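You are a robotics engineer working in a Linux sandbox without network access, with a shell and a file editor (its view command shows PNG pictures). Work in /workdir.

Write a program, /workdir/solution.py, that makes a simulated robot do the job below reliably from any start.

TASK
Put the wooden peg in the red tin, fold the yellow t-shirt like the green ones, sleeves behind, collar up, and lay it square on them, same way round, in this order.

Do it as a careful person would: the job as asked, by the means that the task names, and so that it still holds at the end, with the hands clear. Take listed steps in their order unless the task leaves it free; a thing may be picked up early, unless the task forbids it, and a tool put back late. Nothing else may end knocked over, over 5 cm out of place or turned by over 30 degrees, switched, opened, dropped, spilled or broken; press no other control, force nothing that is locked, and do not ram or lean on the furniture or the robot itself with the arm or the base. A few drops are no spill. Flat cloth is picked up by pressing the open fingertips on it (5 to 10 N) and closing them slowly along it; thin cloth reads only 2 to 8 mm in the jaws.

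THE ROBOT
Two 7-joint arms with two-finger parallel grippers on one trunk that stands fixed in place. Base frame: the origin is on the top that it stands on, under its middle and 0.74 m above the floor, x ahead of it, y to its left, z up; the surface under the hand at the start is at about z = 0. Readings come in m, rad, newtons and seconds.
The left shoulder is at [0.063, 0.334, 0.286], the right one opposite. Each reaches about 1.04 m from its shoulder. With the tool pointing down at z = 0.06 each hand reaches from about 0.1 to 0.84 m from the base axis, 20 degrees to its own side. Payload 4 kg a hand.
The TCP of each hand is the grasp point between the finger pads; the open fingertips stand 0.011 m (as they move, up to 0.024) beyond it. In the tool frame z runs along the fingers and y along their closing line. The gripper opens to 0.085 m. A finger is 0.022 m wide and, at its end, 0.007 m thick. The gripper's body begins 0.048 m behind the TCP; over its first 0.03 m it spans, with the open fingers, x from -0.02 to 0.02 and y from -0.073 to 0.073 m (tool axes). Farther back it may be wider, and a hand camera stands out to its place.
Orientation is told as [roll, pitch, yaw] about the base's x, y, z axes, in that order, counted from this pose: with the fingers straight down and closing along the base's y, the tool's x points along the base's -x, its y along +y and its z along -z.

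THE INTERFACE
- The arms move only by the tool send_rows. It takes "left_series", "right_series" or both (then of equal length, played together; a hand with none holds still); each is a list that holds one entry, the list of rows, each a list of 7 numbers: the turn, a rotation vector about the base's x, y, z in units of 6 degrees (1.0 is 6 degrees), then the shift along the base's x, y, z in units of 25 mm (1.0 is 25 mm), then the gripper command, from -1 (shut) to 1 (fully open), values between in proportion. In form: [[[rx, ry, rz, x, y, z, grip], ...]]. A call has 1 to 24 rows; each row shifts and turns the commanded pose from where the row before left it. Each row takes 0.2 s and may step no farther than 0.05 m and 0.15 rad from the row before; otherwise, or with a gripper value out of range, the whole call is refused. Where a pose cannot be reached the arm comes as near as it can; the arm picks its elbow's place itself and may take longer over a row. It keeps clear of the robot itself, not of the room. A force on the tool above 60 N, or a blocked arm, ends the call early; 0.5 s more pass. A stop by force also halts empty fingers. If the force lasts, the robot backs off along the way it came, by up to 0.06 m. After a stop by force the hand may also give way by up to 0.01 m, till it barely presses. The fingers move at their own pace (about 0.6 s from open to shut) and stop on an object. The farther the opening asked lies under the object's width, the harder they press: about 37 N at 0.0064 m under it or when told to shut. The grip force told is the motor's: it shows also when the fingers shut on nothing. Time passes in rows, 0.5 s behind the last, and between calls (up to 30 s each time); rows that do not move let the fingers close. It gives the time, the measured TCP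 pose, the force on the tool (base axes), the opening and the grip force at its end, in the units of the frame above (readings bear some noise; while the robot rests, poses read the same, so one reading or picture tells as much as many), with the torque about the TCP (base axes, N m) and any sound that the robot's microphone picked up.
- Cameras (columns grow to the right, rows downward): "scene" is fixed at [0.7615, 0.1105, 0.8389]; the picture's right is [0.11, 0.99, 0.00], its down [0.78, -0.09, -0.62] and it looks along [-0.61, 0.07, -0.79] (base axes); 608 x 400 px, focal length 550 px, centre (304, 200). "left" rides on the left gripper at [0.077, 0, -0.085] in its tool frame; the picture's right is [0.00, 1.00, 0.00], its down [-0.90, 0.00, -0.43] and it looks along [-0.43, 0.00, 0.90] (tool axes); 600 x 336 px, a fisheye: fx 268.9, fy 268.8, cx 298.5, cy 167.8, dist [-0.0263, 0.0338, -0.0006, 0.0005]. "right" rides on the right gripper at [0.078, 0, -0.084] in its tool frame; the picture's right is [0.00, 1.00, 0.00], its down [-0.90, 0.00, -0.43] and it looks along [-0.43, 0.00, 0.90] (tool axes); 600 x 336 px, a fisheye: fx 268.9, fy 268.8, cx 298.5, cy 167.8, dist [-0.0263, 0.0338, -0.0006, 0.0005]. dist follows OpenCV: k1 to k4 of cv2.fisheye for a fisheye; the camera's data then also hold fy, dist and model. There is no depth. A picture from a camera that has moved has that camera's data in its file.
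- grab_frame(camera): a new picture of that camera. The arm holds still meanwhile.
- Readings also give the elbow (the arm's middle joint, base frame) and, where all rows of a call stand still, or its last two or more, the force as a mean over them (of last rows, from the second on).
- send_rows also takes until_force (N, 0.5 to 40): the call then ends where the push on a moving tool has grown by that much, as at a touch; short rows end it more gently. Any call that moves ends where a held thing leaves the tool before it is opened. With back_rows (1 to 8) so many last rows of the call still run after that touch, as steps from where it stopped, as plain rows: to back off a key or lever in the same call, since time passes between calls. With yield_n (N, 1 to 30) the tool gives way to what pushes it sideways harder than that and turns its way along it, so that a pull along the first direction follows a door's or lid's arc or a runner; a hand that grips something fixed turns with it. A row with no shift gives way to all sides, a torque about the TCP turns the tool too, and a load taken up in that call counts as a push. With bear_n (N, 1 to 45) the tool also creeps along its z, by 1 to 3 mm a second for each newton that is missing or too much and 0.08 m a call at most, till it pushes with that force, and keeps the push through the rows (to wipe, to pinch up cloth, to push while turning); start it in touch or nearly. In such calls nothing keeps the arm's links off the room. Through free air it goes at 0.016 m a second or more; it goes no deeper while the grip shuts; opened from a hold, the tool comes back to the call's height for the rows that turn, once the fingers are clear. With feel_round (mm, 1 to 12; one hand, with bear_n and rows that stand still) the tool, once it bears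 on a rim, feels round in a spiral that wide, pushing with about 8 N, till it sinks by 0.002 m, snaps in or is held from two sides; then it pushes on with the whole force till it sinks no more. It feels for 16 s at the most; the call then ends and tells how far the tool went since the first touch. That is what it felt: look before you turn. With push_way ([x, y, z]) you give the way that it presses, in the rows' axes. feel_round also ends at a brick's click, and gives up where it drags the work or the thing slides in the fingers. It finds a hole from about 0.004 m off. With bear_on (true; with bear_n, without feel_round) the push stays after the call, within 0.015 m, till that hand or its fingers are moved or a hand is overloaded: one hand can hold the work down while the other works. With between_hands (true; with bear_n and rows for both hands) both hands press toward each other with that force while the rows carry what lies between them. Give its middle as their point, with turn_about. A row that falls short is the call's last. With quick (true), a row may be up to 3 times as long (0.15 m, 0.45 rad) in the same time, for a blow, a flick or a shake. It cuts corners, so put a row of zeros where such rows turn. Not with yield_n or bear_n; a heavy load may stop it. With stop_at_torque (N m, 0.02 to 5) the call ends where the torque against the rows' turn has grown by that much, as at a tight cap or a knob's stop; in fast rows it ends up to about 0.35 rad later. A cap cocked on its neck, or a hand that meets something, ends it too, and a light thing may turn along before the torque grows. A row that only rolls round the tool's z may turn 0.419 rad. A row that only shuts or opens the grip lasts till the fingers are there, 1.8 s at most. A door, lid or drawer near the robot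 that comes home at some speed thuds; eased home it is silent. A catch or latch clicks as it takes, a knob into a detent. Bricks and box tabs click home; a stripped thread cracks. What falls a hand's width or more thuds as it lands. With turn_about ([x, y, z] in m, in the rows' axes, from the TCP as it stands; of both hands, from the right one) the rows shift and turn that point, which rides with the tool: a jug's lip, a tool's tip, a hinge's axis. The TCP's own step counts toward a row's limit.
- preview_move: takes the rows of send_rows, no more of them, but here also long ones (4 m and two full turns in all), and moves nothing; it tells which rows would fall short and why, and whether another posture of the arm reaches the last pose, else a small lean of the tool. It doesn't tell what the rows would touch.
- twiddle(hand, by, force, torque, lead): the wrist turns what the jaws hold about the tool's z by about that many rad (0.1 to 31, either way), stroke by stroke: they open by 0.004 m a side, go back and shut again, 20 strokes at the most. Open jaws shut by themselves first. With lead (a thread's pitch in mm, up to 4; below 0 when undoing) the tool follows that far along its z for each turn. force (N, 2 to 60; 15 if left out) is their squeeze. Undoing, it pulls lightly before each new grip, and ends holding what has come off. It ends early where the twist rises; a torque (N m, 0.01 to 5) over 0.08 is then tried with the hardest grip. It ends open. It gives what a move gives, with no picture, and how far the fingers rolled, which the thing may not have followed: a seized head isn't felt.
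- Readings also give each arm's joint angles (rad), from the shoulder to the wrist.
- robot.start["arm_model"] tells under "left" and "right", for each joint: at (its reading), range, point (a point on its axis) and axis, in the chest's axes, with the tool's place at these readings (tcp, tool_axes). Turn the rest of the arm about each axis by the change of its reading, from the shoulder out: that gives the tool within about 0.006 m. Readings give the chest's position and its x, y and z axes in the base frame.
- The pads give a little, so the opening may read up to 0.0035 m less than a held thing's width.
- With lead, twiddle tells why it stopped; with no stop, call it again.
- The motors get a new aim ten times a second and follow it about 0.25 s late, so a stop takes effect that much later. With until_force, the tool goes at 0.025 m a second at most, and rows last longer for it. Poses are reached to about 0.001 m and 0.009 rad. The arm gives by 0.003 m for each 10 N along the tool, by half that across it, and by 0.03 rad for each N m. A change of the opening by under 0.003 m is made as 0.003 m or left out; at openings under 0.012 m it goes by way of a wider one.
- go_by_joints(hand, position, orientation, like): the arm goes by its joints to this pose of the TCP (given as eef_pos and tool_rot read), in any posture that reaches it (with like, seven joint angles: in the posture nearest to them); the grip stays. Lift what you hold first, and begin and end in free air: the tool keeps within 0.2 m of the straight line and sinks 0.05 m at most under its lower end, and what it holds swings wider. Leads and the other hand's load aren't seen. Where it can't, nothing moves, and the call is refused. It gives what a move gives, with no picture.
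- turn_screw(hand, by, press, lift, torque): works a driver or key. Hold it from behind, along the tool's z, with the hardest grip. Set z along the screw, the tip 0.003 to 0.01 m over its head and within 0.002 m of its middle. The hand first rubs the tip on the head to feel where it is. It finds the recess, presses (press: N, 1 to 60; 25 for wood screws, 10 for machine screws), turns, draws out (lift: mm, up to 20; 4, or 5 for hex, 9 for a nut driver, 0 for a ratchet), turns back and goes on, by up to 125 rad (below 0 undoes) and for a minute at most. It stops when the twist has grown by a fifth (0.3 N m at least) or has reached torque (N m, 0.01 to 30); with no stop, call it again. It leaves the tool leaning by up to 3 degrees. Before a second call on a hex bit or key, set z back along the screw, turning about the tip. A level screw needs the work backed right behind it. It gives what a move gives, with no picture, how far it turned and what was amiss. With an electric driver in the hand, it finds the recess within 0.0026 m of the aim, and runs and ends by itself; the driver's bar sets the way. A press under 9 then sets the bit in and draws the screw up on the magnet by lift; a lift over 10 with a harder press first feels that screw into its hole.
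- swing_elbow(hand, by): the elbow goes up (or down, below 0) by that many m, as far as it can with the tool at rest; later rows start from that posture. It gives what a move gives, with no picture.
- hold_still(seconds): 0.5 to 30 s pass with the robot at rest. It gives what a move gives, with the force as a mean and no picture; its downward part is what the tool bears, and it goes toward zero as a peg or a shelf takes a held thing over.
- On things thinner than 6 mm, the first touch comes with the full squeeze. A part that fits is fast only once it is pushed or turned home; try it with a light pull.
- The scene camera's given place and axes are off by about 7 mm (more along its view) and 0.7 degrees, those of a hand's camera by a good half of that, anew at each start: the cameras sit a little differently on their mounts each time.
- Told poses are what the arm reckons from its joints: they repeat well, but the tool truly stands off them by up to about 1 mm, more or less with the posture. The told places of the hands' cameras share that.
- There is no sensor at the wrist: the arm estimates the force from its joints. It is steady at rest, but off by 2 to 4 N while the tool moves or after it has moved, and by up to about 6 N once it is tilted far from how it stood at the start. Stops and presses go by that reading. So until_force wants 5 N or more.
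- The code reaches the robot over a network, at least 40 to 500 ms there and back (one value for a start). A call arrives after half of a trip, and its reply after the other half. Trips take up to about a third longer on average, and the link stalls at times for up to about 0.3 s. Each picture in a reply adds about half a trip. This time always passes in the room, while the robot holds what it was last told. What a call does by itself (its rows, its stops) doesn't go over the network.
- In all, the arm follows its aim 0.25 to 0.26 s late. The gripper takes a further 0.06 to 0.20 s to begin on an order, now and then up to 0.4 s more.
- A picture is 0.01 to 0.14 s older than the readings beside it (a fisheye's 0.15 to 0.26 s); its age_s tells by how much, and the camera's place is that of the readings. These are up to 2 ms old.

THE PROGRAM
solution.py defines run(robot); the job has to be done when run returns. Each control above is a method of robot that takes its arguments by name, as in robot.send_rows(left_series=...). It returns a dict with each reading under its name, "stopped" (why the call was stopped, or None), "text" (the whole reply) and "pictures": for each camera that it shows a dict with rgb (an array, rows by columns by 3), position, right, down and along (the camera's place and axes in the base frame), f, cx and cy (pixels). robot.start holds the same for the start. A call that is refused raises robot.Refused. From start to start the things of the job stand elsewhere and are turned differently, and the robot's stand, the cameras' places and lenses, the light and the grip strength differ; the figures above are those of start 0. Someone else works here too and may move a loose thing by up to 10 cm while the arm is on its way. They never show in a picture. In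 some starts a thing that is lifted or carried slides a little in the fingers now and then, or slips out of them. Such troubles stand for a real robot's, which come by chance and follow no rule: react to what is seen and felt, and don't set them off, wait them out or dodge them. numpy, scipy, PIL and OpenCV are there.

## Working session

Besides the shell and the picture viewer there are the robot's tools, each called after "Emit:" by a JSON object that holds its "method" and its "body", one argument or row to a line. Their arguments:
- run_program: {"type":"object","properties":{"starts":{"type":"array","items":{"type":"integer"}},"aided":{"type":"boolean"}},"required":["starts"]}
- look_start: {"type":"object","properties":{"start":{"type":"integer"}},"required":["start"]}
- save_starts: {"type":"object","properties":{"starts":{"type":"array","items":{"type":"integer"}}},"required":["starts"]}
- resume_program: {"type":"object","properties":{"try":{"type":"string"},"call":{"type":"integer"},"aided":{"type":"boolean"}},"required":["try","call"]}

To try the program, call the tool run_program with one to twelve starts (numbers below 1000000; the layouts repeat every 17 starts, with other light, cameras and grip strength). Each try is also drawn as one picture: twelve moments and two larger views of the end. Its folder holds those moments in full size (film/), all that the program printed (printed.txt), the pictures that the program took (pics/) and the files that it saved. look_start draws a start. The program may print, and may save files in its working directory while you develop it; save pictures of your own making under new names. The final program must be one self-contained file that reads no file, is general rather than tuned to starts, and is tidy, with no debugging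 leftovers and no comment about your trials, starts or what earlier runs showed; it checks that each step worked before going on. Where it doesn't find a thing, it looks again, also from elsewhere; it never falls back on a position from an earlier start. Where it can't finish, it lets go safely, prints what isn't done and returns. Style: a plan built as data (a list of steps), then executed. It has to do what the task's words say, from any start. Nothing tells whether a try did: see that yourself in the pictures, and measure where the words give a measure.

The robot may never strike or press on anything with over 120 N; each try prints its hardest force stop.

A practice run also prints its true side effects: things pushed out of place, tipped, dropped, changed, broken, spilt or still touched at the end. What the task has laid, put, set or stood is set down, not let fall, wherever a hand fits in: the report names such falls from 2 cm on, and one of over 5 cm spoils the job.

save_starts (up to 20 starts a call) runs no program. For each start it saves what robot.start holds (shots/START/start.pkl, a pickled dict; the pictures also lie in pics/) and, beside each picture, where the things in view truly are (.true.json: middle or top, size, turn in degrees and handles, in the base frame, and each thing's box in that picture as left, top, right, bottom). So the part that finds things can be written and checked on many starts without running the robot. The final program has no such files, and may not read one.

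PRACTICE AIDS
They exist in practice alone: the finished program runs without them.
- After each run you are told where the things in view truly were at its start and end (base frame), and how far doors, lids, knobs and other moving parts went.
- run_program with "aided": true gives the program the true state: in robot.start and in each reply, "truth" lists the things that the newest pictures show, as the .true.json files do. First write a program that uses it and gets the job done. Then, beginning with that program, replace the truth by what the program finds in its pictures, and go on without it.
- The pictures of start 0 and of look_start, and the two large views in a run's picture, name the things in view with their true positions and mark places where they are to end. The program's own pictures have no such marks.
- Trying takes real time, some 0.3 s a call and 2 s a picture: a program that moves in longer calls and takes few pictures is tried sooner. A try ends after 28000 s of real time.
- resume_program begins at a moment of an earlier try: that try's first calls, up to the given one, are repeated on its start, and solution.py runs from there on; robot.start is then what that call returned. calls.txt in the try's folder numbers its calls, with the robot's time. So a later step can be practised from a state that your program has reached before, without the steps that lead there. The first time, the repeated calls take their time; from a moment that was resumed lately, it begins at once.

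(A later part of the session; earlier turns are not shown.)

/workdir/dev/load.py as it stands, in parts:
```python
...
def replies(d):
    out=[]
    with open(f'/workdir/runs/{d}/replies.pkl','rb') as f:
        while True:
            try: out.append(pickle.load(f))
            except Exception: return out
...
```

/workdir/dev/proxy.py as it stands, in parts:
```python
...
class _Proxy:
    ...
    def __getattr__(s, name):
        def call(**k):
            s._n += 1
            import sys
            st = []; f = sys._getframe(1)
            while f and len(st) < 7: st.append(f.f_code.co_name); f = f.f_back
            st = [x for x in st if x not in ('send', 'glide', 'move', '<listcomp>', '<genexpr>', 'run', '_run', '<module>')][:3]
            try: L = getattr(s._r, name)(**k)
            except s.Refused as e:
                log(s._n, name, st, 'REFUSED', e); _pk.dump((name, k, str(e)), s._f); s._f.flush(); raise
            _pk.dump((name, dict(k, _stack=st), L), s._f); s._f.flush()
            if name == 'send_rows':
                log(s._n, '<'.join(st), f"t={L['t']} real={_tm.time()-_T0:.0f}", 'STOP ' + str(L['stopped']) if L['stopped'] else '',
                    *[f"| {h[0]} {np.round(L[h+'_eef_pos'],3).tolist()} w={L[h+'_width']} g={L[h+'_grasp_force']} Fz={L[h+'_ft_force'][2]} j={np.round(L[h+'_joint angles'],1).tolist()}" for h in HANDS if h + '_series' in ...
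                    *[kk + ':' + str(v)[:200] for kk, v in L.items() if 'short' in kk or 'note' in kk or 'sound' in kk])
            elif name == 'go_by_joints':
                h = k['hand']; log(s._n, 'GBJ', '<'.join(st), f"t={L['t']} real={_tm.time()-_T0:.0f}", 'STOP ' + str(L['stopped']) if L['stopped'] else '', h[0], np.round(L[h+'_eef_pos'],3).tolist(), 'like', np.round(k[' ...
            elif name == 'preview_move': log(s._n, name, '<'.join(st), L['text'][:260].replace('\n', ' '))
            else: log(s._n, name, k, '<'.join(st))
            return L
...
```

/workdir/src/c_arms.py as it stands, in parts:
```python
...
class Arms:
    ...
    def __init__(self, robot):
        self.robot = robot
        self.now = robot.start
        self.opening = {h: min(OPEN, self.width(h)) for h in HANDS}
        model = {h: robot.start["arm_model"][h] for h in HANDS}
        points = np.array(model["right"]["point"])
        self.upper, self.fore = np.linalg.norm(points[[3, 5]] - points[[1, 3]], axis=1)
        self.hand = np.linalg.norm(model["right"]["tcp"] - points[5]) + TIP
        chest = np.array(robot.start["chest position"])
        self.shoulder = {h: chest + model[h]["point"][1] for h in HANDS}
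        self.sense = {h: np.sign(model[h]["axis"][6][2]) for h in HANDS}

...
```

```bash
cd /workdir && for s in 92 95 101 99; do echo == $s; grep -n "lay_on_pile\|pinch" runs/013_start$s/log.txt | tail -n 16 | grep -v grab_frame | sed 's/real=[0-9]*//; s/, /,/g; s/g=[0-9.]* //g' | cut -c1-260; done
```

```text
== 92
90:79 pinch<fold_wide_side<perform t=207.8   | l [0.447,0.051,0.045] w=0.0035 Fz=0.1 j=[0.6,0.7,0.0,1.7,-0.0,0.7,-1.4] | r [0.154,-0.225,0.045] w=0.0031 Fz=1.5 j=[0.8,0.6,-0.0,2.5,0.0,0.5,-0.1]
107:92 GBJ swing<travel<pinch t=244.7   r [0.476,-0.295,0.324] like [-0.0,0.4,0.0,1.4,0.0,1.4,-0.8] got [-0.1,0.4,-0.2,1.3,-0.1,1.6,-0.8] w 0.0846
108:93 GBJ swing<travel<pinch t=247.3   r [0.476,-0.295,0.148] like [-0.0,0.6,0.0,1.7,0.0,0.9,-0.8] got [-0.1,0.6,-0.1,1.7,-0.1,1.1,-0.7] w 0.0846
109:94 GBJ swing<travel<pinch t=252.8   l [0.279,-0.093,0.323] like [1.2,0.2,0.0,1.6,0.0,1.3,-0.4] got [1.1,0.2,-0.1,1.6,0.1,1.1,-0.4] w 0.0296
110:95 GBJ swing<travel<pinch t=255.3   l [0.279,-0.093,0.149] like [1.2,0.4,0.0,1.9,0.0,0.8,-0.4] got [1.1,0.4,-0.1,1.9,0.2,0.6,-0.5] w 0.0296
111:96 pinch<lay_on_pile<perform t=256.7   | l [0.279,-0.093,0.15] w=0.0597 Fz=-0.8 j=[1.1,0.4,-0.1,1.9,0.2,0.6,-0.5] | r [0.416,-0.233,0.15] w=0.0601 Fz=0.2 j=[-0.0,0.5,-0.2,1.9,-0.2,1.0,-0.8]
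114:98 pinch<lay_on_pile<perform t=259.0   | l [0.3,-0.116,0.034] w=0.0597 Fz=0.0 j=[1.1,0.7,0.0,1.9,0.3,0.3,-0.6] | r [0.394,-0.21,0.035] w=0.0601 Fz=-0.3 j=[0.0,0.7,-0.2,2.0,-0.2,0.6,-0.8]
115:99 jaws<pinch<lay_on_pile t=261.5   | l [0.302,-0.116,0.024] w=0.0601 Fz=6.1 j=[1.1,0.7,0.0,1.9,0.3,0.3,-0.6] | r [0.394,-0.211,0.024] w=0.0605 Fz=6.9 j=[0.0,0.7,-0.2,2.0,-0.2,0.6,-0.8]
116:100 jaws<pinch<lay_on_pile t=269.1   | l [0.302,-0.118,0.03] w=0.0086 Fz=8.1 j=[1.1,0.7,0.0,1.9,0.3,0.3,-0.6] | r [0.395,-0.211,0.03] w=0.0082 Fz=6.4 j=[0.0,0.7,-0.2,2.0,-0.2,0.6,-0.8]
117:101 pinch<lay_on_pile<perform t=270.2   | l [0.3,-0.113,0.044] w=0.0082 Fz=-1.0 j=[1.1,0.7,-0.0,1.9,0.2,0.3,-0.5] | r [0.392,-0.21,0.045] w=0.007 Fz=-2.5 j=[0.0,0.6,-0.2,2.0,-0.2,0.6,-0.8]
118:102 carry<lay_on_pile<perform t=272.2   | l [0.296,-0.11,0.17] w=0.0082 Fz=-1.5 j=[1.7,0.4,0.6,2.2,0.3,-0.0,-0.7] | r [0.4,-0.216,0.168] w=0.007 Fz=-1.3 j=[-0.2,0.6,-0.3,1.7,-0.3,1.3,-0.7]
119:103 carry<lay_on_pile<perform t=278.2   | l [0.522,0.288,0.33] w=0.0082 Fz=-0.7 j=[2.5,-1.0,1.6,1.0,0.6,2.0,1.7] | r [0.422,0.18,0.33] w=0.0066 Fz=-2.0 j=[1.5,0.4,0.7,1.6,-0.3,0.6,-3.1]
121:105 carry<lay_on_pile<perform t=281.7   | l [0.619,0.2,0.158] w=0.0082 Fz=0.1 j=[2.8,-1.4,1.7,0.7,0.7,1.9,1.8] | r [0.517,0.092,0.158] w=0.0066 Fz=0.1 j=[0.8,0.6,0.1,1.8,-0.9,0.1,-2.2]
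122:106 carry<lay_on_pile<perform t=283.6   | l [0.656,0.155,0.116] w=0.0082 Fz=-0.1 j=[3.1,-1.4,1.6,0.6,1.2,1.9,1.7] | r [0.578,0.045,0.103] w=0.0066 Fz=1.2 j=[0.7,0.8,0.3,1.3,-0.6,0.9,-2.5]
== 95
86:75 pinch<fold_wide_side<perform t=185.8   | l [0.444,0.061,0.046] w=0.0033 Fz=1.8 j=[0.6,0.7,0.0,1.8,-0.0,0.7,-1.4] | r [0.155,-0.229,0.044] w=0.0041 Fz=-1.4 j=[0.8,0.6,-0.0,2.5,0.0,0.5,-0.0]
103:88 GBJ swing<travel<pinch t=220.1   r [0.476,-0.285,0.324] like [0.0,0.4,0.0,1.4,0.0,1.4,-0.8] got [-0.1,0.4,-0.1,1.4,-0.1,1.5,-0.8] w 0.0851
104:89 GBJ swing<travel<pinch t=222.3   r [0.477,-0.285,0.15] like [0.0,0.5,0.0,1.7,0.0,0.9,-0.8] got [-0.1,0.5,-0.1,1.7,-0.1,1.0,-0.8] w 0.0851
105:90 GBJ swing<travel<pinch t=227.6   l [0.278,-0.088,0.323] like [1.1,0.3,0.0,1.5,0.0,1.4,-0.4] got [1.1,0.3,-0.1,1.5,0.1,1.2,-0.4] w 0.0303
106:91 GBJ swing<travel<pinch t=229.9   l [0.278,-0.089,0.151] like [1.1,0.4,0.0,1.9,0.0,0.8,-0.4] got [1.1,0.4,-0.1,1.9,0.2,0.6,-0.5] w 0.0303
107:92 pinch<lay_on_pile<perform t=231.1   | l [0.278,-0.089,0.151] w=0.0603 Fz=2.4 j=[1.1,0.4,-0.1,1.9,0.2,0.7,-0.5] | r [0.418,-0.227,0.151] w=0.0603 Fz=-0.8 j=[0.0,0.4,-0.2,1.9,-0.1,0.9,-0.9]
110:94 pinch<lay_on_pile<perform t=233.0   | l [0.296,-0.107,0.035] w=0.0603 Fz=0.7 j=[1.1,0.7,-0.0,1.9,0.2,0.4,-0.5] | r [0.4,-0.209,0.035] w=0.0603 Fz=0.4 j=[0.1,0.7,-0.2,2.0,-0.1,0.6,-0.9]
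111:95 jaws<pinch<lay_on_pile t=235.2   | l [0.297,-0.107,0.024] w=0.0607 Fz=6.0 j=[1.1,0.7,-0.0,1.9,0.2,0.3,-0.5] | r [0.401,-0.209,0.024] w=0.0607 Fz=7.2 j=[0.1,0.7,-0.2,2.0,-0.1,0.5,-0.9]
112:96 jaws<pinch<lay_on_pile t=242.8   | l [0.297,-0.108,0.03] w=0.0085 Fz=6.7 j=[1.1,0.7,-0.0,1.9,0.2,0.3,-0.5] | r [0.402,-0.208,0.029] w=0.0085 Fz=8.5 j=[0.1,0.7,-0.2,2.0,-0.1,0.6,-0.9]
113:97 pinch<lay_on_pile<perform t=243.9   | l [0.296,-0.105,0.046] w=0.0085 Fz=1.1 j=[1.1,0.7,-0.0,1.9,0.2,0.4,-0.5] | r [0.398,-0.21,0.045] w=0.0081 Fz=-1.3 j=[0.1,0.6,-0.2,2.0,-0.1,0.6,-0.9]
114:98 carry<lay_on_pile<perform t=245.5   | l [0.292,-0.102,0.171] w=0.0085 Fz=2.4 j=[1.4,0.4,0.2,2.1,0.3,0.3,-0.7] | r [0.404,-0.214,0.172] w=0.0081 Fz=-1.6 j=[-0.1,0.5,-0.3,1.8,-0.3,1.2,-0.7]
115:99 carry<lay_on_pile<perform t=251.4   | l [0.535,0.292,0.332] w=0.0081 Fz=1.8 j=[0.0,0.7,0.4,0.9,-0.5,1.9,2.5] | r [0.424,0.179,0.331] w=0.0078 Fz=-1.6 j=[1.4,0.5,0.7,1.4,-0.3,0.9,-3.1]
117:101 carry<lay_on_pile<perform t=254.2   | l [0.628,0.202,0.16] w=0.0081 Fz=2.3 j=[0.1,1.0,0.3,0.7,-0.6,1.8,2.4] | r [0.519,0.087,0.16] w=0.0078 Fz=-1.6 j=[1.0,0.6,0.5,1.7,-0.7,0.5,-2.4]
118:102 carry<lay_on_pile<perform t=258.0   | l [0.694,0.128,0.093] w=0.0081 Fz=10.4 j=[0.5,1.3,0.6,0.4,-0.2,1.7,2.0] | r [0.59,0.017,0.075] w=0.0081 Fz=-3.8 j=[0.4,0.9,-0.1,1.2,-0.3,0.9,-2.6]
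== 101
110:95 GBJ swing<travel<pinch t=247.7   l [0.262,-0.103,0.323] like [1.2,0.3,0.0,1.5,0.0,1.4,-0.4] got [1.1,0.3,-0.1,1.5,0.1,1.2,-0.4] w 0.0305
111:96 GBJ swing<travel<pinch t=250.1   l [0.262,-0.103,0.15] like [1.2,0.5,0.0,1.8,0.0,0.8,-0.4] got [1.1,0.5,-0.1,1.8,0.2,0.7,-0.5] w 0.0305
112:97 pinch<lay_on_pile<perform t=251.5   | l [0.262,-0.103,0.152] w=0.0605 Fz=1.0 j=[1.1,0.5,-0.1,1.8,0.2,0.7,-0.5] | r [0.397,-0.245,0.151] w=0.0605 Fz=0.8 j=[-0.0,0.4,-0.2,2.0,-0.1,0.9,-0.9]
115:99 pinch<lay_on_pile<perform t=253.6   | l [0.28,-0.122,0.035] w=0.0605 Fz=1.2 j=[1.1,0.7,-0.1,1.9,0.3,0.4,-0.6] | r [0.38,-0.228,0.035] w=0.0605 Fz=1.6 j=[0.0,0.6,-0.2,2.1,-0.1,0.5,-0.9]
116:100 jaws<pinch<lay_on_pile t=256.0   | l [0.28,-0.122,0.025] w=0.0607 Fz=4.8 j=[1.1,0.7,-0.0,1.9,0.3,0.4,-0.6] | r [0.381,-0.228,0.027] w=0.0605 Fz=1.8 j=[0.0,0.7,-0.2,2.1,-0.1,0.5,-0.9]
117:101 jaws<pinch<lay_on_pile t=263.7   | l [0.281,-0.123,0.03] w=0.0079 Fz=6.9 j=[1.1,0.7,-0.0,1.9,0.3,0.4,-0.6] | r [0.382,-0.227,0.03] w=0.0079 Fz=6.5 j=[0.0,0.6,-0.2,2.1,-0.1,0.5,-0.9]
118:102 pinch<lay_on_pile<perform t=264.8   | l [0.279,-0.12,0.044] w=0.0072 Fz=-0.8 j=[1.1,0.7,-0.0,1.9,0.3,0.4,-0.6] | r [0.38,-0.228,0.046] w=0.0077 Fz=0.6 j=[0.0,0.6,-0.2,2.1,-0.1,0.6,-0.9]
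119:103 carry<lay_on_pile<perform t=266.5   | l [0.275,-0.118,0.171] w=0.0072 Fz=0.6 j=[1.4,0.4,0.2,2.1,0.4,0.3,-0.8] | r [0.384,-0.232,0.171] w=0.0077 Fz=-0.1 j=[-0.2,0.5,-0.3,1.8,-0.3,1.2,-0.7]
120:104 carry<lay_on_pile<perform t=272.5   | l [0.5,0.262,0.331] w=0.0067 Fz=-0.1 j=[0.1,0.6,0.3,1.1,-0.5,1.9,2.5] | r [0.394,0.145,0.331] w=0.0077 Fz=0.5 j=[1.5,0.4,0.7,1.5,-0.3,0.8,-3.1]
122:106 carry<lay_on_pile<perform t=275.8   | l [0.596,0.175,0.16] w=0.0067 Fz=0.4 j=[0.2,0.9,0.2,1.0,-0.5,1.6,2.4] | r [0.49,0.056,0.16] w=0.0077 Fz=0.7 j=[1.0,0.5,0.4,1.9,-0.8,0.4,-2.3]
123:107 carry<lay_on_pile<perform t=278.4   | l [0.67,0.098,0.092] w=0.0067 Fz=8.6 j=[0.6,1.3,0.5,0.4,-0.2,1.7,1.9] | r [0.567,-0.012,0.076] w=0.0077 Fz=-2.6 j=[0.6,0.9,0.4,1.4,-0.8,1.0,-2.2]
124:108 jaws<let_go<lay_on_pile t=279.9   | l [0.668,0.099,0.09] w=0.03 Fz=7.3 j=[0.6,1.3,0.5,0.4,-0.2,1.7,1.9] | r [0.566,-0.012,0.073] w=0.0295 Fz=-4.3 j=[0.6,0.9,0.4,1.4,-0.8,1.0,-2.2]
125:109 back_off<let_go<lay_on_pile t=283.2   | l [0.67,0.088,0.134] w=0.03 Fz=7.1 j=[0.6,1.2,0.5,0.5,-0.2,1.7,1.9] | r [0.567,-0.022,0.121] w=0.03 Fz=-8.9 j=[0.1,0.9,-0.5,1.3,0.1,0.9,-2.8]
128:112 jaws<let_go<lay_on_pile t=293.1   | r [0.577,-0.021,0.13] w=0.0852 Fz=1.2 j=[0.1,0.9,-0.5,1.3,0.1,1.0,-2.8]
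== 99
108:93 GBJ swing<travel<pinch t=244.0   l [0.251,-0.108,0.324] like [1.2,0.3,0.0,1.5,0.0,1.4,-0.4] got [1.1,0.3,-0.2,1.5,0.1,1.2,-0.5] w 0.0303
109:94 GBJ swing<travel<pinch t=246.5   l [0.252,-0.108,0.152] like [1.2,0.5,0.0,1.8,0.0,0.9,-0.4] got [1.2,0.5,0.0,1.8,0.1,0.7,-0.5] w 0.0303
110:95 pinch<lay_on_pile<perform t=247.7   | l [0.252,-0.109,0.152] w=0.0603 Fz=0.6 j=[1.2,0.5,0.0,1.8,0.1,0.7,-0.5] | r [0.394,-0.252,0.152] w=0.0603 Fz=-1.5 j=[0.0,0.4,-0.1,2.0,-0.1,0.9,-0.8]
113:97 pinch<lay_on_pile<perform t=249.8   | l [0.268,-0.124,0.035] w=0.0603 Fz=2.5 j=[1.2,0.7,0.0,1.8,0.1,0.4,-0.5] | r [0.379,-0.236,0.035] w=0.0603 Fz=-0.5 j=[0.1,0.6,-0.1,2.1,-0.2,0.5,-0.8]
114:98 jaws<pinch<lay_on_pile t=252.2   | l [0.268,-0.124,0.026] w=0.0603 Fz=2.5 j=[1.2,0.7,0.0,1.8,0.1,0.4,-0.5] | r [0.379,-0.236,0.024] w=0.0607 Fz=7.7 j=[0.1,0.6,-0.1,2.1,-0.2,0.5,-0.8]
115:99 jaws<pinch<lay_on_pile t=259.8   | l [0.268,-0.124,0.028] w=0.0067 Fz=7.1 j=[1.2,0.7,0.0,1.8,0.1,0.4,-0.5] | r [0.38,-0.236,0.03] w=0.0081 Fz=7.0 j=[0.1,0.6,-0.1,2.1,-0.2,0.5,-0.8]
116:100 pinch<lay_on_pile<perform t=261.1   | l [0.266,-0.123,0.046] w=0.0063 Fz=0.6 j=[1.2,0.7,0.0,1.8,0.1,0.5,-0.5] | r [0.377,-0.237,0.044] w=0.0078 Fz=-0.5 j=[0.1,0.6,-0.1,2.1,-0.2,0.5,-0.8]
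117:101 carry<lay_on_pile<perform t=263.0   | l [0.264,-0.12,0.172] w=0.0063 Fz=-0.8 j=[1.4,0.4,0.1,1.9,0.2,0.5,-0.6] | r [0.382,-0.24,0.173] w=0.0078 Fz=-1.6 j=[-0.1,0.4,-0.2,1.9,-0.2,1.1,-0.7]
118:102 carry<lay_on_pile<perform t=269.0   | l [0.493,0.263,0.332] w=0.0059 Fz=1.9 j=[-0.2,0.5,-0.3,1.2,-0.1,1.7,2.2] | r [0.377,0.142,0.332] w=0.0078 Fz=-2.5 j=[1.5,0.4,0.8,1.4,-0.3,1.1,-3.1]
120:104 carry<lay_on_pile<perform t=272.2   | l [0.586,0.172,0.162] w=0.0059 Fz=1.3 j=[-0.0,0.9,-0.3,1.1,-0.1,1.4,2.1] | r [0.47,0.051,0.161] w=0.0078 Fz=-0.4 j=[1.2,0.6,0.7,1.8,-0.7,0.7,-2.4]
121:105 carry<lay_on_pile<perform t=274.6   | l [0.655,0.086,0.082] w=0.0063 Fz=1.3 j=[0.5,1.2,0.0,0.5,0.3,1.6,1.8] | r [0.553,-0.02,0.082] w=0.0078 Fz=0.3 j=[0.7,0.9,0.5,1.4,-0.9,1.1,-2.2]
122:106 jaws<let_go<lay_on_pile t=275.9   | l [0.655,0.086,0.081] w=0.0303 Fz=0.9 j=[0.5,1.2,0.0,0.6,0.3,1.6,1.8] | r [0.552,-0.021,0.082] w=0.0303 Fz=-0.6 j=[0.7,0.9,0.5,1.4,-0.9,1.1,-2.2]
123:107 back_off<let_go<lay_on_pile t=278.1   | l [0.652,0.076,0.249] w=0.0303 Fz=0.4 j=[0.6,1.0,0.0,0.6,0.3,1.7,1.8] | r [0.469,-0.119,0.25] w=0.0303 Fz=-1.0 j=[0.7,0.4,0.6,1.6,-0.6,1.3,-2.2]
125:109 jaws<let_go<lay_on_pile t=285.8   | r [0.47,-0.119,0.249] w=0.0847 Fz=-0.7 j=[0.7,0.4,0.6,1.6,-0.6,1.3,-2.2]
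```

```bash
cd /workdir && python3 - <<'E'
import sys; sys.path.insert(0,'dev')
from load import *
import numpy as np
np.set_printoptions(precision=3,suppress=True)
R=replies('013_start92')
S=R[0][2]
for h in ('left','right'):
    m=S['arm_model'][h]
    for k in m: print(h,k,np.array(m[k]).round(3).tolist())
E
cat dev/load.py
```

```text
left at [0.296, 0.458, 0.681, 1.564, -0.3, 1.226, -2.706]
left range [[-3.054, 3.054], [-2.199, 2.199], [-3.054, 3.054], [0.035, 2.531], [-3.054, 3.054], [-2.042, 2.042], [-3.054, 3.054]]
left point [[0.06, 0.33, -0.128], [0.062, 0.335, 0.0], [0.152, 0.314, 0.189], [0.243, 0.281, 0.376], [0.423, 0.358, 0.304], [0.514, 0.4, 0.268], [0.514, 0.4, 0.1]]
left axis [[0.0, 0.0, -1.0], [0.292, 0.956, 0.0], [0.423, -0.129, 0.897], [-0.313, 0.908, 0.278], [0.853, 0.398, -0.338], [-0.422, 0.906, -0.0], [0.0, 0.0, -1.0]]
import pickle,glob,numpy as np,cv2,sys,time
from PIL import Image
def replies(d):
    out=[]
    with open(f'/workdir/runs/{d}/replies.pkl','rb') as f:
        while True:
            try: out.append(pickle.load(f))
            except Exception: return out
def pics(d,cam='right'):
    out=[]
    for i,(n,k,L) in enumerate(replies(d)):
        if isinstance(L,dict) and cam+'_width' in L: w=L[cam+'_width']
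        if n=='grab_frame' and k['camera']==cam:
            p=dict(L['pictures'][cam]); p['opening']=w if cam!='scene' else 0; p['truth']=L.get('truth'); p['n']=i; p['stack']=k.get('_stack'); out.append(p)
    return out
def src():
    g={'__name__':'__main__'}
    exec(''.join(open(f).read() for f in sorted(glob.glob('/workdir/src/*.py'))),g); return g
def save(ims,cols,labels=None,scale=1.0):
    ims=[np.ascontiguousarray(np.clip(i,0,255).astype('u1')) for i in ims]
    ims=[cv2.resize(i,None,fx=scale,fy=scale,interpolation=cv2.INTER_AREA if scale<1 else cv2.INTER_CUBIC) for i in ims]
    for i,l in zip(ims,labels or []): cv2.putText(i,str(l),(3,12),0,0.45,(255,255,255),1)
    while len(ims)%cols: ims.append(ims[0]*0)
    Image.fromarray(np.vstack([np.hstack(ims[i:i+cols]) for i in range(0,len(ims),cols)])).save('/workdir/view/s.png')
def truth(d):
    T={}
    for n,k,L in replies(d):
        if isinstance(L,dict):
            for t in L.get('truth') or []:
                T.setdefault(t['name']+('2' if 'folded' in t['name'] and t['centre'][2]<0.02 else ''),t)
    return T
def mark(im,c,p,col=(255,0,255),r=2):
    q=(np.asarray(p)[:2]-c.ORIGIN)/c.CELL; cv2.circle(im,(int(round(q[1])),int(round(q[0]))),r,col,-1)
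def seg(im,c,p,q,col=(255,0,255)):
    a,b=[(np.asarray(x)[:2]-c.ORIGIN)/c.CELL for x in(p,q)]; cv2.line(im,(int(round(a[1])),int(round(a[0]))),(int(round(b[1])),int(round(b[0]))),col,1)Traceback (most recent call last):
  File "<stdin>", line 9, in <module>
numpy._core._exceptions._UFuncOutputCastingError: Cannot cast ufunc 'multiply' output from dtype('float64') to dtype('bool') with casting rule 'same_kind'
```

```bash
cd /workdir && cat dev/exp.py dev/x2.py; cat queue.json dev/queue.json 2>/dev/null; for d in runs/01[03]_start*; do s=${d##*start}; echo -n "$((s%17)) $s "; grep ">> pile" $d/log.txt | tail -1 | cut -c1-90; done | sort -n
```

```text
# ================= resumed experiments
import json as _js, fcntl as _fc
def pop():
    with open('/workdir/dev/queue.json', 'r+') as f:
        _fc.flock(f, _fc.LOCK_EX); q = _js.load(f); v = q.pop(0); f.seek(0); f.truncate(); _js.dump(q, f)
    return v
def setup(robot):
    V = pop(); LOG('variant', V); S = _pk.load(open(f"/workdir/runs/{V['src']}/state.pkl", 'rb'))
    robot.start = {**S['start'], **robot.hold_still(seconds=0.5)}
    job = Job(robot); job.lens.mount, job.lens.cast = S['mount'], S['cast']
    job.pile = Pile(None, Frame(*S['pile'][:2]), *S['pile'][2:]); job.still_there = lambda *a: True; job.g = S['g']
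    return job, V, Frame(*S['strip'][:2])
def note(job, tag, cam='scene'):
    L = job.robot.grab_frame(camera=cam); Y = [t for t in L.get('truth') or [] if 'yellow' in t['name']]
    if not Y: return LOG('N', tag, 'unseen')
    l, r = job.arms.pose('left').tip, job.arms.pose('right').tip; F = Frame((l + r) / 2, -left_of(unit(at(l - r))))
    f = lambda p: [int(1000 * x) for x in (*F.measure(np.array(p)), p[2] - F.origin[2])]
    LOG('N', tag, job.arms.now['t'], 'w', job.arms.width('left'), job.arms.width('right'), str([f(c) for c in Y[0]['own_corners']] + [f(Y[0]['neck'])]).replace(' ', ''))
def finish(job):
    let_go(job); job.last_seen[find_cloth] = job.pile.middle
    LOG("pile", job.pile.middle, np.degrees(bearing(job.pile.frame.axis)), 0, 0)
    try: check_on_pile(job)
    except Trouble as t: LOG(t)
def _run(robot):
    global GRIP_ASIDE, SPLAY, PINCH_OPENING
    job, V, strip = setup(robot); pile = job.pile
    GRIP_ASIDE, SPLAY, PINCH_OPENING = V['aside'], V['splay'], V['open']
    sense = np.sign(left_of(pile.frame.axis)[1])
    way, goal_way, gap = sense * left_of(strip.axis), sense * left_of(pile.frame.axis), 2 * GRIP_ASIDE
    middle, goal, high = strip.point(0.001), pile.frame.point(-0.13), PILE_HEIGHT + 0.29
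    spots = grips_across(job, middle, way, goal, goal_way)
    pinch(job, spots, None); note(job, 'pinch')
    for z in (0.08, 0.15, 0.21, 0.27):
        carry(job, spots, [(at(middle, z), way, gap, 0)], 0.2); note(job, z)
    robot.hold_still(seconds=2); note(job, 'wait')
    for st in (0.5, -0.1, 0):
        carry(job, {h: replace(p, lean=p.lean + np.sign(p.lean) * st) for h, p in spots.items()}, [(at(middle, 0.28), way, gap, 0)], 0.2); note(job, f'steer {st}')
[]0 102    >> pile [0.5147 0.1656 0.04  ] -41.81301652079573 0.22607509825834737 0.201765988895838
1 103    >> pile [0.568  0.2073 0.04  ] -46.208202684953434 0.22616422463439528 0.20267237961364
3 88    >> pile [0.4932 0.1489 0.04  ] -43.78697439799811 0.22499598308823998 0.201350267093216
4 89    >> pile [0.5215 0.1709 0.04  ] -44.5938745265039 0.22772276042661826 0.2037134975612185
6 91    >> pile [0.3492 0.3212 0.04  ] -0.43028667676540294 0.2258509398314657 0.20233651553127
7 92    >> pile [0.5677 0.1456 0.04  ] -43.15178407767582 0.22424172078585286 0.201915120753113
8 76    >> pile [0.5476 0.1887 0.04  ] -43.553540338886634 0.22627346507437307 0.20213495127578
8 93    >> pile [0.5479 0.1914 0.04  ] -43.49794307712979 0.22355431619284336 0.200851631058468
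9 77    >> pile [0.553  0.2009 0.04  ] -42.115427590680646 0.22571374880795475 0.20277999097589
9 94    >> pile [0.5514 0.2019 0.04  ] -42.63586912420177 0.2234305665986811 0.2015416411381436
10 78    >> pile [0.5744 0.141  0.04  ] -44.1812141013278 0.22665524856601962 0.2006447336266101
10 95    >> pile [0.5732 0.1455 0.04  ] -43.80986695707796 0.22542829338858317 0.202276126924783
11 79    >> pile [0.5348 0.1761 0.04  ] -45.817093510174686 0.22364486270613115 0.20129307171318
11 96    >> pile [0.5335 0.1746 0.04  ] -45.92916683401661 0.2237374278570935 0.2016544385030652
12 80    >> pile [0.5326 0.1746 0.04  ] -45.03559291005468 0.22350807526099742 0.201276489001669
12 97    >> pile [0.5326 0.1776 0.04  ] -44.9668095970628 0.224816499597632 0.2019809798304737
13 81    >> pile [0.5171 0.1531 0.04  ] -44.32932808467522 0.2252985593876714 0.2032194006928570
13 98    >> pile [0.5163 0.1522 0.04  ] -44.67428021726063 0.22587657349058554 0.202439626238754
14 82    >> pile [0.5289 0.1079 0.04  ] -43.70126710908191 0.22715987102118324 0.203101919487390
14 99    >> pile [0.5283 0.1123 0.04  ] -43.79471965610695 0.2252564163480813 0.2028137802019871
15 100    >> pile [0.5649 0.1378 0.04  ] -40.01973079559007 0.22560706368360733 0.202030651433186
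15 83    >> pile [0.5651 0.1386 0.04  ] -39.78796702751581 0.2272704472307277 0.2031158200094902
16 101    >> pile [0.5432 0.1162 0.04  ] -42.24258370335401 0.22388698215539626 0.202666478422818
16 84    >> pile [0.5463 0.1122 0.04  ] -42.17189337299053 0.2252913517407345 0.2016317843368629
```

```bash
cd /workdir && for s in 80 81 82 83 84 85 86 87 88 89 90 91 74 77 79; do f=runs/010_start$s/log.txt; [ -f $f ] && { echo == $s; grep "carry<lay_on_pile" $f | sed 's/real=[0-9]*//; s/, /,/g; s/g=[0-9.]* //g; s/carry<lay_on_pile<perform//;s/w=[0-9.]* //g' | cut -c1-200 | tail -n 2; }; done; ls runs | tail -n 50 | tr '\n' ' '
```

```text
== 80
== 81
101  t=241.1   | l [0.568,0.204,0.174] Fz=-0.5 j=[0.0,0.7,-0.3,1.3,0.0,1.3,2.1] | r [0.466,0.1,0.172] Fz=-0.8 j=[1.3,0.8,0.9,1.4,-0.7,1.0,-2.7]
102  t=243.2   | l [0.647,0.128,0.082] Fz=1.8 j=[0.2,1.0,-0.2,0.9,0.0,1.3,2.1] | r [0.545,0.023,0.083] Fz=0.5 j=[1.0,0.9,0.7,1.5,-0.8,0.9,-2.4]
== 82
105  t=254.1   | l [0.579,0.16,0.173] Fz=-0.1 j=[0.3,0.7,0.1,1.2,-0.2,1.3,2.2] | r [0.477,0.056,0.172] Fz=-0.7 j=[1.1,0.7,0.6,1.5,-0.5,0.9,-2.7]
106  t=256.3   | l [0.659,0.084,0.082] Fz=1.8 j=[0.3,1.1,0.1,0.8,-0.2,1.4,2.1] | r [0.559,-0.021,0.084] Fz=3.2 j=[0.8,0.8,0.5,1.5,-0.6,0.8,-2.4]
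== 83
118  t=306.0   | l [0.611,0.193,0.172] Fz=-1.0 j=[0.1,0.8,-0.1,1.1,-0.1,1.3,2.1] | r [0.518,0.082,0.172] Fz=-2.4 j=[0.9,0.7,0.4,1.3,-0.4,1.0,-2.7]
119  t=308.1   | l [0.698,0.124,0.083] Fz=-0.2 j=[0.2,1.2,-0.1,0.6,-0.1,1.4,2.1] | r [0.604,0.012,0.083] Fz=-1.0 j=[0.7,0.9,0.3,1.3,-0.4,0.8,-2.5]
== 84
106  t=256.7   | l [0.595,0.165,0.173] Fz=0.4 j=[0.1,0.8,-0.1,1.2,-0.1,1.3,2.1] | r [0.498,0.059,0.172] Fz=-1.0 j=[1.0,0.7,0.5,1.4,-0.4,0.9,-2.7]
107  t=258.6   | l [0.677,0.092,0.083] Fz=0.3 j=[0.3,1.1,-0.1,0.7,-0.1,1.4,2.0] | r [0.579,-0.016,0.083] Fz=1.3 j=[0.7,0.8,0.4,1.4,-0.5,0.8,-2.4]
== 88
119  t=322.4   | l [0.544,0.201,0.173] Fz=-0.1 j=[0.3,0.7,0.2,1.4,-0.3,1.2,2.4] | r [0.443,0.096,0.173] Fz=1.1 j=[1.3,0.7,0.9,1.5,-0.7,1.0,-2.7]
120  t=324.5   | l [0.623,0.124,0.082] Fz=0.8 j=[0.4,1.0,0.2,1.1,-0.4,1.2,2.3] | r [0.523,0.02,0.082] Fz=-0.3 j=[1.1,0.8,0.8,1.6,-0.8,0.9,-2.3]
== 89
106  t=253.7   | l [0.574,0.222,0.172] Fz=2.5 j=[0.3,0.7,0.3,1.3,-0.3,1.3,2.4] | r [0.471,0.119,0.173] Fz=-1.8 j=[1.3,0.8,0.9,1.4,-0.8,1.1,-2.7]
107  t=255.8   | l [0.651,0.144,0.083] Fz=2.5 j=[0.3,1.0,0.3,0.9,-0.4,1.3,2.3] | r [0.55,0.041,0.083] Fz=-1.5 j=[1.1,0.9,0.8,1.4,-0.9,0.9,-2.4]
== 91
99  t=262.4   | l [0.35,0.393,0.173] Fz=0.0 j=[1.7,-0.9,1.5,2.2,0.7,1.1,1.0] | r [0.348,0.249,0.173] Fz=2.4 j=[1.1,0.8,0.1,1.1,-0.2,1.1,-2.5]
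100  t=264.5   | l [0.46,0.393,0.083] Fz=3.6 j=[2.0,-1.1,1.8,1.9,1.0,1.1,1.0] | r [0.46,0.247,0.083] Fz=0.6 j=[0.9,1.0,0.1,0.9,-0.2,1.0,-2.4]
== 77
106  t=285.7   | l [0.602,0.254,0.173] Fz=-2.7 j=[0.1,0.8,0.1,1.2,-0.2,1.3,2.3] | r [0.503,0.149,0.173] Fz=0.5 j=[1.3,0.9,1.0,1.2,-0.8,1.2,-2.6]
107  t=288.1   | l [0.684,0.18,0.083] Fz=0.7 j=[0.2,1.1,0.1,0.8,-0.2,1.4,2.2] | r [0.586,0.072,0.083] Fz=2.2 j=[1.0,1.0,0.9,1.2,-0.9,1.1,-2.4]
== 79
102  t=269.8   | l [0.587,0.226,0.173] Fz=-0.1 j=[0.3,0.7,0.3,1.2,-0.3,1.3,2.4] | r [0.482,0.126,0.173] Fz=0.6 j=[1.3,0.9,1.1,1.3,-0.9,1.2,-2.6]
103  t=272.0   | l [0.664,0.148,0.082] Fz=0.0 j=[0.3,1.1,0.2,0.9,-0.4,1.4,2.3] | r [0.56,0.045,0.083] Fz=1.9 j=[1.1,1.0,1.0,1.4,-1.0,1.1,-2.3]
007_start43 007_start44 007_start45 008_start46 008_start47 008_start48 008_start49 008_start50 008_start51 008_start53 008_start57 008_start58 009_start60 009_start61 009_start62 009_start63 009_start64 009_start65 009_start66 009_start67 009_start70 009_start71 009_start74 009_start75 010_start76 010_start77 010_start78 010_start79 010_start80 010_start81 010_start82 010_start83 010_start84 010_start88 010_start89 010_start91 011_start77 012_start77 013_start100 013_start101 013_start102 013_start103 013_start92 013_start93 013_start94 013_start95 013_start96 013_start97 013_start98 013_start99 
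```

```bash
cd /workdir && grep ">> N\|variant" runs/012_start77/log.txt | cut -c1-200; grep -h preview_move runs/00*/log.txt | cut -c1-330 | sort -u -k3 | head -8; cat dev/prep.py dev/res.py dev/tr.py
```

```text
   >> variant {'src': '010_start77', 'aside': 0.075, 'splay': 0.2, 'open': 0.06}
   >> N pinch 277.7 w 0.0067 0.0061 [[215,-49,-19],[221,44,-19],[-101,-34,-16],[-110,41,-20],[-209,1,-19]]
   >> N 0.08 279.7 w 0.0067 0.0061 [[187,-50,-78],[195,37,-78],[-74,-35,-75],[-80,44,-79],[-186,7,-78]]
   >> N 0.15 281.8 w 0.0067 0.0061 [[118,-52,-148],[127,33,-148],[-9,-46,-123],[17,13,-149],[-120,12,-148]]
   >> N 0.21 283.6 w 0.0067 0.0061 [[55,-50,-207],[61,36,-208],[5,-31,-149],[22,-5,-161],[-42,4,-207]]
   >> N 0.27 285.7 w 0.0067 0.0061 [[12,-51,-220],[4,51,-227],[0,-31,-149],[15,-3,-162],[-44,5,-217]]
   >> N wait 285.7 w 0.0067 0.0061 [[16,-51,-220],[11,52,-227],[2,-31,-149],[17,-3,-162],[-39,5,-218]]
   >> N steer 0.5 292.0 w 0.0067 0.0061 [[27,-33,-209],[1,38,-220],[8,-28,-142],[31,5,-150],[-16,4,-216]]
   >> N steer -0.1 294.8 w 0.0067 0.0061 [[9,-71,-222],[10,72,-230],[-1,-13,-162],[13,-16,-168],[-40,6,-219]]
   >> N steer 0 297.2 w 0.0067 0.0061 [[10,-62,-221],[8,67,-229],[1,-13,-161],[18,-11,-165],[-33,6,-220]]
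2 preview_move feasible<_run_code<_run_module_as_main every row is in reach
# state for resumed experiments on the last fold: python3 dev/prep.py 010_start77 ...
import sys; sys.path.insert(0,'/workdir/dev')
from load import *
from res import lens,G
for d in sys.argv[1:]:
    P=pics(d); L=lens(d,P); log=open(f'/workdir/runs/{d}/log.txt').read()
    import re
    n=int(re.findall(r'(\d+) grab.*\n   >> pile.*\n   >> strip',log)[0]); i=[p['n'] for p in P].index(n)
    pile=G['find_pile'](G['Chart'](L,[P[i]],0.04)); blob=G['find_cloth'](G['Chart'](L,[P[i-1]],0.004))
    ax=blob.axis*np.sign(blob.axis@(pile.middle-blob.middle)); st,ln,w=G['square_up'](blob,G['Frame'](blob.middle,ax))
    g=[t for p in P for t in p['truth'] or [] if 'folded' in t['name'] and t['centre'][2]>0.02][-1]
    pickle.dump(dict(start={k:v for k,v in replies(d)[0][2].items() if k not in('pictures',)},mount=L.mount,cast=L.cast,pile=(pile.frame.origin,pile.frame.axis,pile.length,pile.width),strip=(st.origin,st.axis,ln,w),g=g),open(f'/workdir/runs/{d}/state.pkl','wb'))
    print(d,'call',n,np.round([ln,w],3))
import sys; sys.path.insert(0,'/workdir/dev')
from load import *
import re
G=src()
def lens(d,P):
    import os
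    f=f'/workdir/runs/{d}/lens.pkl'; L=G['Lens']()
    if os.path.exists(f): L.mount,L.cast=pickle.load(open(f,'rb'))
    else: L.calibrate(P[:5]); pickle.dump((L.mount,L.cast),open(f,'wb'))
    return L
def crop(L,p,z,o,ax,size=(0.17,0.17),px=0.001):
    a,b=np.meshgrid(np.arange(-size[0],size[0],px),np.arange(-size[1],size[1],px),indexing='ij')
    pts=G['at'](o,z)+a[...,None]*ax+b[...,None]*G['left_of'](ax)
    c,r,ok=L.pixels(p,pts); return cv2.remap(p['rgb'],c,r,cv2.INTER_CUBIC)
def one(d):
    P=pics(d); L=lens(d,P); log=open(f'/workdir/runs/{d}/log.txt').read()
    m=re.findall(r'>> pile \[(.*?)\] (\S+)',log)
    if not m or 'result' not in log: return None
    o=np.array(m[-1][0].split(),float); ax=G['compass'](np.radians(float(m[-1][1])))
    im=crop(L,[p for p in P if p["stack"][1]=="look" and p["n"]<=int(re.findall(r"(\d+) grab.*\n   >> result",log)[0])][-1],0.06,o,ax).copy()
    cv2.rectangle(im,(170-107,170-120),(170+107,170+124),(255,0,255),1)
    v=re.search(r'variant \d+ (.*)',log); v=' '.join(re.findall(r': ([-\d.]+)',v.group(1))) if v else ''
    return im,d[9:]+': '+v,re.findall(r'>> result (.*)',log)[-1]
if __name__=='__main__':
    from multiprocessing import Pool
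    ds=sorted(x.split('/')[-1] for a in sys.argv[1:] for x in glob.glob(f'/workdir/runs/{a}*'))
    R=[r for r in Pool(4).map(one,ds) if r]
    for r in R: print(r[1],r[2].replace(', ',','))
    save([r[0] for r in R],min(len(R),4 if len(R)!=9 else 3),[r[1] for r in R])
import sys; sys.path.insert(0,'/workdir/dev')
from load import *
def tr(d):
    P=pics(d); Y=[t for t in P[-1]['truth'] or [] if 'yellow' in t['name']]
    Gs=[t for p in P for t in p['truth'] or [] if 'folded' in t['name'] and t['centre'][2]>0.02]
    if not Y or not Gs or Y[0]['centre'][2]<0.04: return ''
    y,g=Y[0],Gs[-1]; a=np.radians(g['yaw']); u=np.array([np.cos(a),np.sin(a)]); v=np.array([u[1],-u[0]])
    f=lambda p:(np.round([(np.array(p[:2])-g['centre'][:2])@v,(np.array(p[:2])-g['centre'][:2])@u],3)*1000).astype(int).tolist()
    C=sorted(map(f,y['corners']),key=lambda c:(c[0]>0,c[1]))
    return f"{d[4:]} corners {C} top {y['top_z']} mid {f(y['centre'])} neck {f(y['neck'])} hem {[f(c) for c in y['own_corners'][:2]]} slv {[f(c) for c in y['own_corners'][2:]]} open {y['lies_open']}".replace(', ',',')
if __name__=='__main__':
    for d in sorted(x.split('/')[-1] for a in sys.argv[1:] for x in glob.glob(f'/workdir/runs/{a}*')):
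        t=tr(d)
        if t: print(t)
```

```bash
cd /workdir && grep -n "roll\|lay = " runs/010_start81/solution.py | tail -n 8; sed -n '/^def lay_on_pile/,/^def check_on_pile/p' runs/010_start81/solution.py
```

```text
840:        job.arms.move({EYE: [Pose.of(numbers) for numbers in way]}, 0.15, may_roll=True)
867:            arms.move({EYE: [put.shifted(CARRY_HEIGHT * UP)]}, may_roll=True)
868:            arms.glide({EYE: [put.shifted(-0.001 * UP)]}, 0.1, may_roll=True, until_force=7)
931:    and a roll of the hands.  The hands turn with the line.
934:    paths = {h: [replace(spots[h], tip=middle + sign * way * length / 2, roll=roll,
936:                 for middle, way, length, roll in stations]
1018:    carry(job, held, [(at(goal - back * front, z), way, length, side * roll) for back, z, roll in
1081:    lay = [(pile.frame.point(ahead, 0, PILE_HEIGHT + z), goal_way, gap, 0) for ahead, z in
def lay_on_pile(job):
    """Lift the strip across its middle and lay it on the pile, the loose ends first."""
    layout, pile = see_layout(job), see_pile(job)
    strip, length, width = square_up(layout.blob, Frame(layout.blob.middle, layout.frame.axis))
    LOG("strip", np.array([length, width, *strip.measure(layout.frame.origin)]), half_widths(strip, layout.blob, (-0.18, -0.1, 0, 0.1, 0.2)))
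    sense = np.sign(left_of(pile.frame.axis)[1])
    way, goal_way, gap = sense * left_of(strip.axis), sense * left_of(pile.frame.axis), 2 * GRIP_ASIDE
    middle, goal, high = strip.point(0.001), pile.frame.point(-0.13), PILE_HEIGHT + 0.29
    spots = grips_across(job, middle, way, goal, goal_way)
    pinch(job, spots, layout.blob)
    carry(job, spots, [(at(middle, 0.15), way, gap, 0)], 0.15)
    carry(job, spots, [(at(middle, high), way, gap, 0), (at((middle + goal) / 2, high), unit(way + goal_way), gap, 0),
                       (at(goal, high - 0.01), goal_way, gap, 0)], 0.15)
    job.picture()  # LOG
    lay = [(pile.frame.point(ahead, 0, PILE_HEIGHT + z), goal_way, gap, 0) for ahead, z in
           ((-0.122, 0.234), (0.0, 0.109), (0.078, 0.044), (0.111, 0.019))]
    carry(job, spots, lay[:2], 0.12)
    carry(job, spots, lay[2:], 0.12)
    let_go(job)
    job.last_seen[find_cloth] = pile.middle


def check_on_pile(job):
```

```bash
cd /workdir && cat > dev/kin.py <<'E'
import sys; sys.path.insert(0,'/workdir/dev')
from load import *
from scipy.spatial.transform import Rotation as Ro
np.set_printoptions(precision=2,suppress=True,linewidth=170)
class Kin:
    def __init__(s,S,h):
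        m=S['arm_model'][h]; s.q0=np.array(m['at']); s.p=np.array(m['point'])+S['chest position']; s.a=np.array(m['axis']); s.a/=np.linalg.norm(s.a,axis=1)[:,None]
        s.t=np.array(m['tcp'])+S['chest position']; s.rng=np.array(m['range'])
    def fk(s,q):
        R=np.eye(3); t=np.zeros(3); A=[];P=[]
        for i in range(7):
            a=R@s.a[i]; p=R@s.p[i]+t; A.append(a);P.append(p)
            r=Ro.from_rotvec(a*(q[i]-s.q0[i])).as_matrix(); R=r@R; t=r@(t-p)+p
        x=R@s.t+t; A=np.array(A);P=np.array(P)
        return x,R,np.vstack([np.cross(A,x-P).T,A.T]),P
    def rows(s,q,rows,W=np.ones(7),lam=0.02,wr=1.0):
        q=np.array(q,float); x,R,_,_=s.fk(q); out=[]
        for r in rows:
            for k in range(2):
                x=x+0.0125*np.array(r[3:6]); R=Ro.from_rotvec(np.radians(3)*np.array(r[:3])).as_matrix()@R
                for it in range(6):
                    y,Q,J,_=s.fk(q); e=np.r_[x-y,wr*Ro.from_matrix(R@Q.T).as_rotvec()]; J=J*np.r_[1,1,1,wr,wr,wr][:,None]
                    w=W.copy()
                    for _ in range(2):
                        d=w*(J.T@np.linalg.solve((J*w)@J.T+lam**2*np.eye(6),e))
                        hit=(q+d<s.rng[:,0])|(q+d>s.rng[:,1]); w=w*~hit
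                        if not hit.any(): break
                    q=np.clip(q+d,*s.rng.T)
                    if np.linalg.norm(e)<3e-4: break
            out.append(q)
        return np.array(out),np.linalg.norm(e)
if __name__=='__main__':
    for d in sys.argv[1:]:
        R=replies(d); S=R[0][2]; prev=S; print(d)
        for n,k,L in R[1:]:
            if n=='send_rows' and k['_stack'][:2]==['carry','lay_on_pile']:
                for h in('left','right'):
                    q,e=Kin(S,h).rows(prev[h+'_joint angles'],k[h+'_series'][0])
                    print(h[0],'sim',q[-1],'real',np.array(L[h+'_joint angles']),round(e,3))
            if isinstance(L,dict) and 'left_joint angles' in L: prev=L
E
python3 dev/kin.py 013_start92 013_start101 010_start91
```

```text
013_start92
l sim [ 1.74  0.41  0.65  2.21  0.35 -0.02 -0.76] real [ 1.73  0.41  0.64  2.21  0.34 -0.01 -0.74] 0.0
r sim [-0.22  0.63 -0.27  1.7  -0.32  1.3  -0.67] real [-0.21  0.63 -0.26  1.71 -0.32  1.29 -0.67] 0.0
l sim [ 2.53 -0.92  1.84  1.    0.38  1.9   1.85] real [ 2.51 -1.04  1.57  1.    0.56  1.97  1.7 ] 0.0
r sim [ 1.48  0.39  0.68  1.58 -0.32  0.61 -3.04] real [ 1.46  0.39  0.65  1.59 -0.3   0.6  -3.05] 0.0
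l sim [ 2.82 -1.37  1.71  0.68  0.71  1.86  1.85] real [ 2.82 -1.37  1.7   0.69  0.72  1.86  1.84] 0.0
r sim [ 0.7   0.57 -0.02  1.85 -0.6   0.09 -2.45] real [ 0.76  0.57  0.07  1.85 -0.89  0.12 -2.19] 0.0
l sim [ 3.05 -2.2   0.6   0.52 -3.05  2.04  2.1 ] real [ 3.06 -1.4   1.62  0.58  1.16  1.87  1.74] 2.734
r sim [ 0.55  0.94  0.31  1.21 -0.75  1.03 -2.34] real [ 0.7   0.85  0.33  1.31 -0.6   0.9  -2.49] 0.0
013_start101
l sim [ 1.43  0.37  0.24  2.06  0.41  0.29 -0.79] real [ 1.42  0.37  0.23  2.06  0.41  0.29 -0.78] 0.0
r sim [-0.21  0.51 -0.26  1.83 -0.26  1.17 -0.7 ] real [-0.21  0.5  -0.25  1.83 -0.27  1.17 -0.7 ] 0.0
l sim [ 0.2   0.6   0.55  1.12 -0.57  1.91  2.56] real [ 0.07  0.58  0.29  1.13 -0.47  1.86  2.47] 0.0
r sim [ 1.61  0.39  0.89  1.55 -0.4   0.86 -2.96] real [ 1.48  0.35  0.68  1.55 -0.27  0.82 -3.06] 0.0
l sim [ 0.17  0.95  0.25  0.97 -0.56  1.62  2.4 ] real [ 0.15  0.95  0.21  0.96 -0.53  1.61  2.39] 0.0
r sim [ 0.9   0.52  0.3   1.84 -0.66  0.36 -2.42] real [ 0.97  0.53  0.4   1.85 -0.8   0.39 -2.3 ] 0.0
l sim [ 0.66  1.27  0.55  0.5  -0.13  1.62  1.93] real [ 0.58  1.27  0.51  0.41 -0.18  1.7   1.94] 0.0
r sim [ 0.57  0.9   0.38  1.32 -0.76  1.07 -2.25] real [ 0.58  0.88  0.36  1.38 -0.78  1.   -2.21] 0.0
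010_start91
l sim [ 1.11  0.44  0.1   1.78  0.17  0.82 -1.09] real [ 1.11  0.44  0.1   1.77  0.17  0.83 -1.09] 0.0
r sim [ 0.45  0.72 -0.13  1.28 -0.02  1.32 -0.58] real [ 0.45  0.72 -0.13  1.28 -0.03  1.32 -0.58] 0.0
l sim [ 1.2  -0.81  0.74  1.99  0.35  1.68  1.03] real [ 1.19 -0.79  0.76  1.99  0.34  1.67  1.05] 0.0
r sim [ 1.33  0.57  0.13  0.98 -0.13  1.41 -2.8 ] real [ 1.34  0.57  0.13  0.99 -0.14  1.4  -2.8 ] 0.0
l sim [ 1.7  -0.86  1.47  2.15  0.73  1.15  0.99] real [ 1.7  -0.85  1.47  2.16  0.73  1.15  0.99] 0.0
r sim [ 1.11  0.78  0.1   1.14 -0.2   1.05 -2.54] real [ 1.11  0.78  0.11  1.15 -0.21  1.05 -2.53] 0.0
l sim [ 2.05 -1.05  1.82  1.94  0.96  1.06  0.96] real [ 2.05 -1.05  1.81  1.94  0.96  1.06  0.96] 0.0
r sim [ 0.95  1.03  0.09  0.93 -0.23  1.04 -2.38] real [ 0.95  1.03  0.1   0.92 -0.24  1.05 -2.38] 0.0
```

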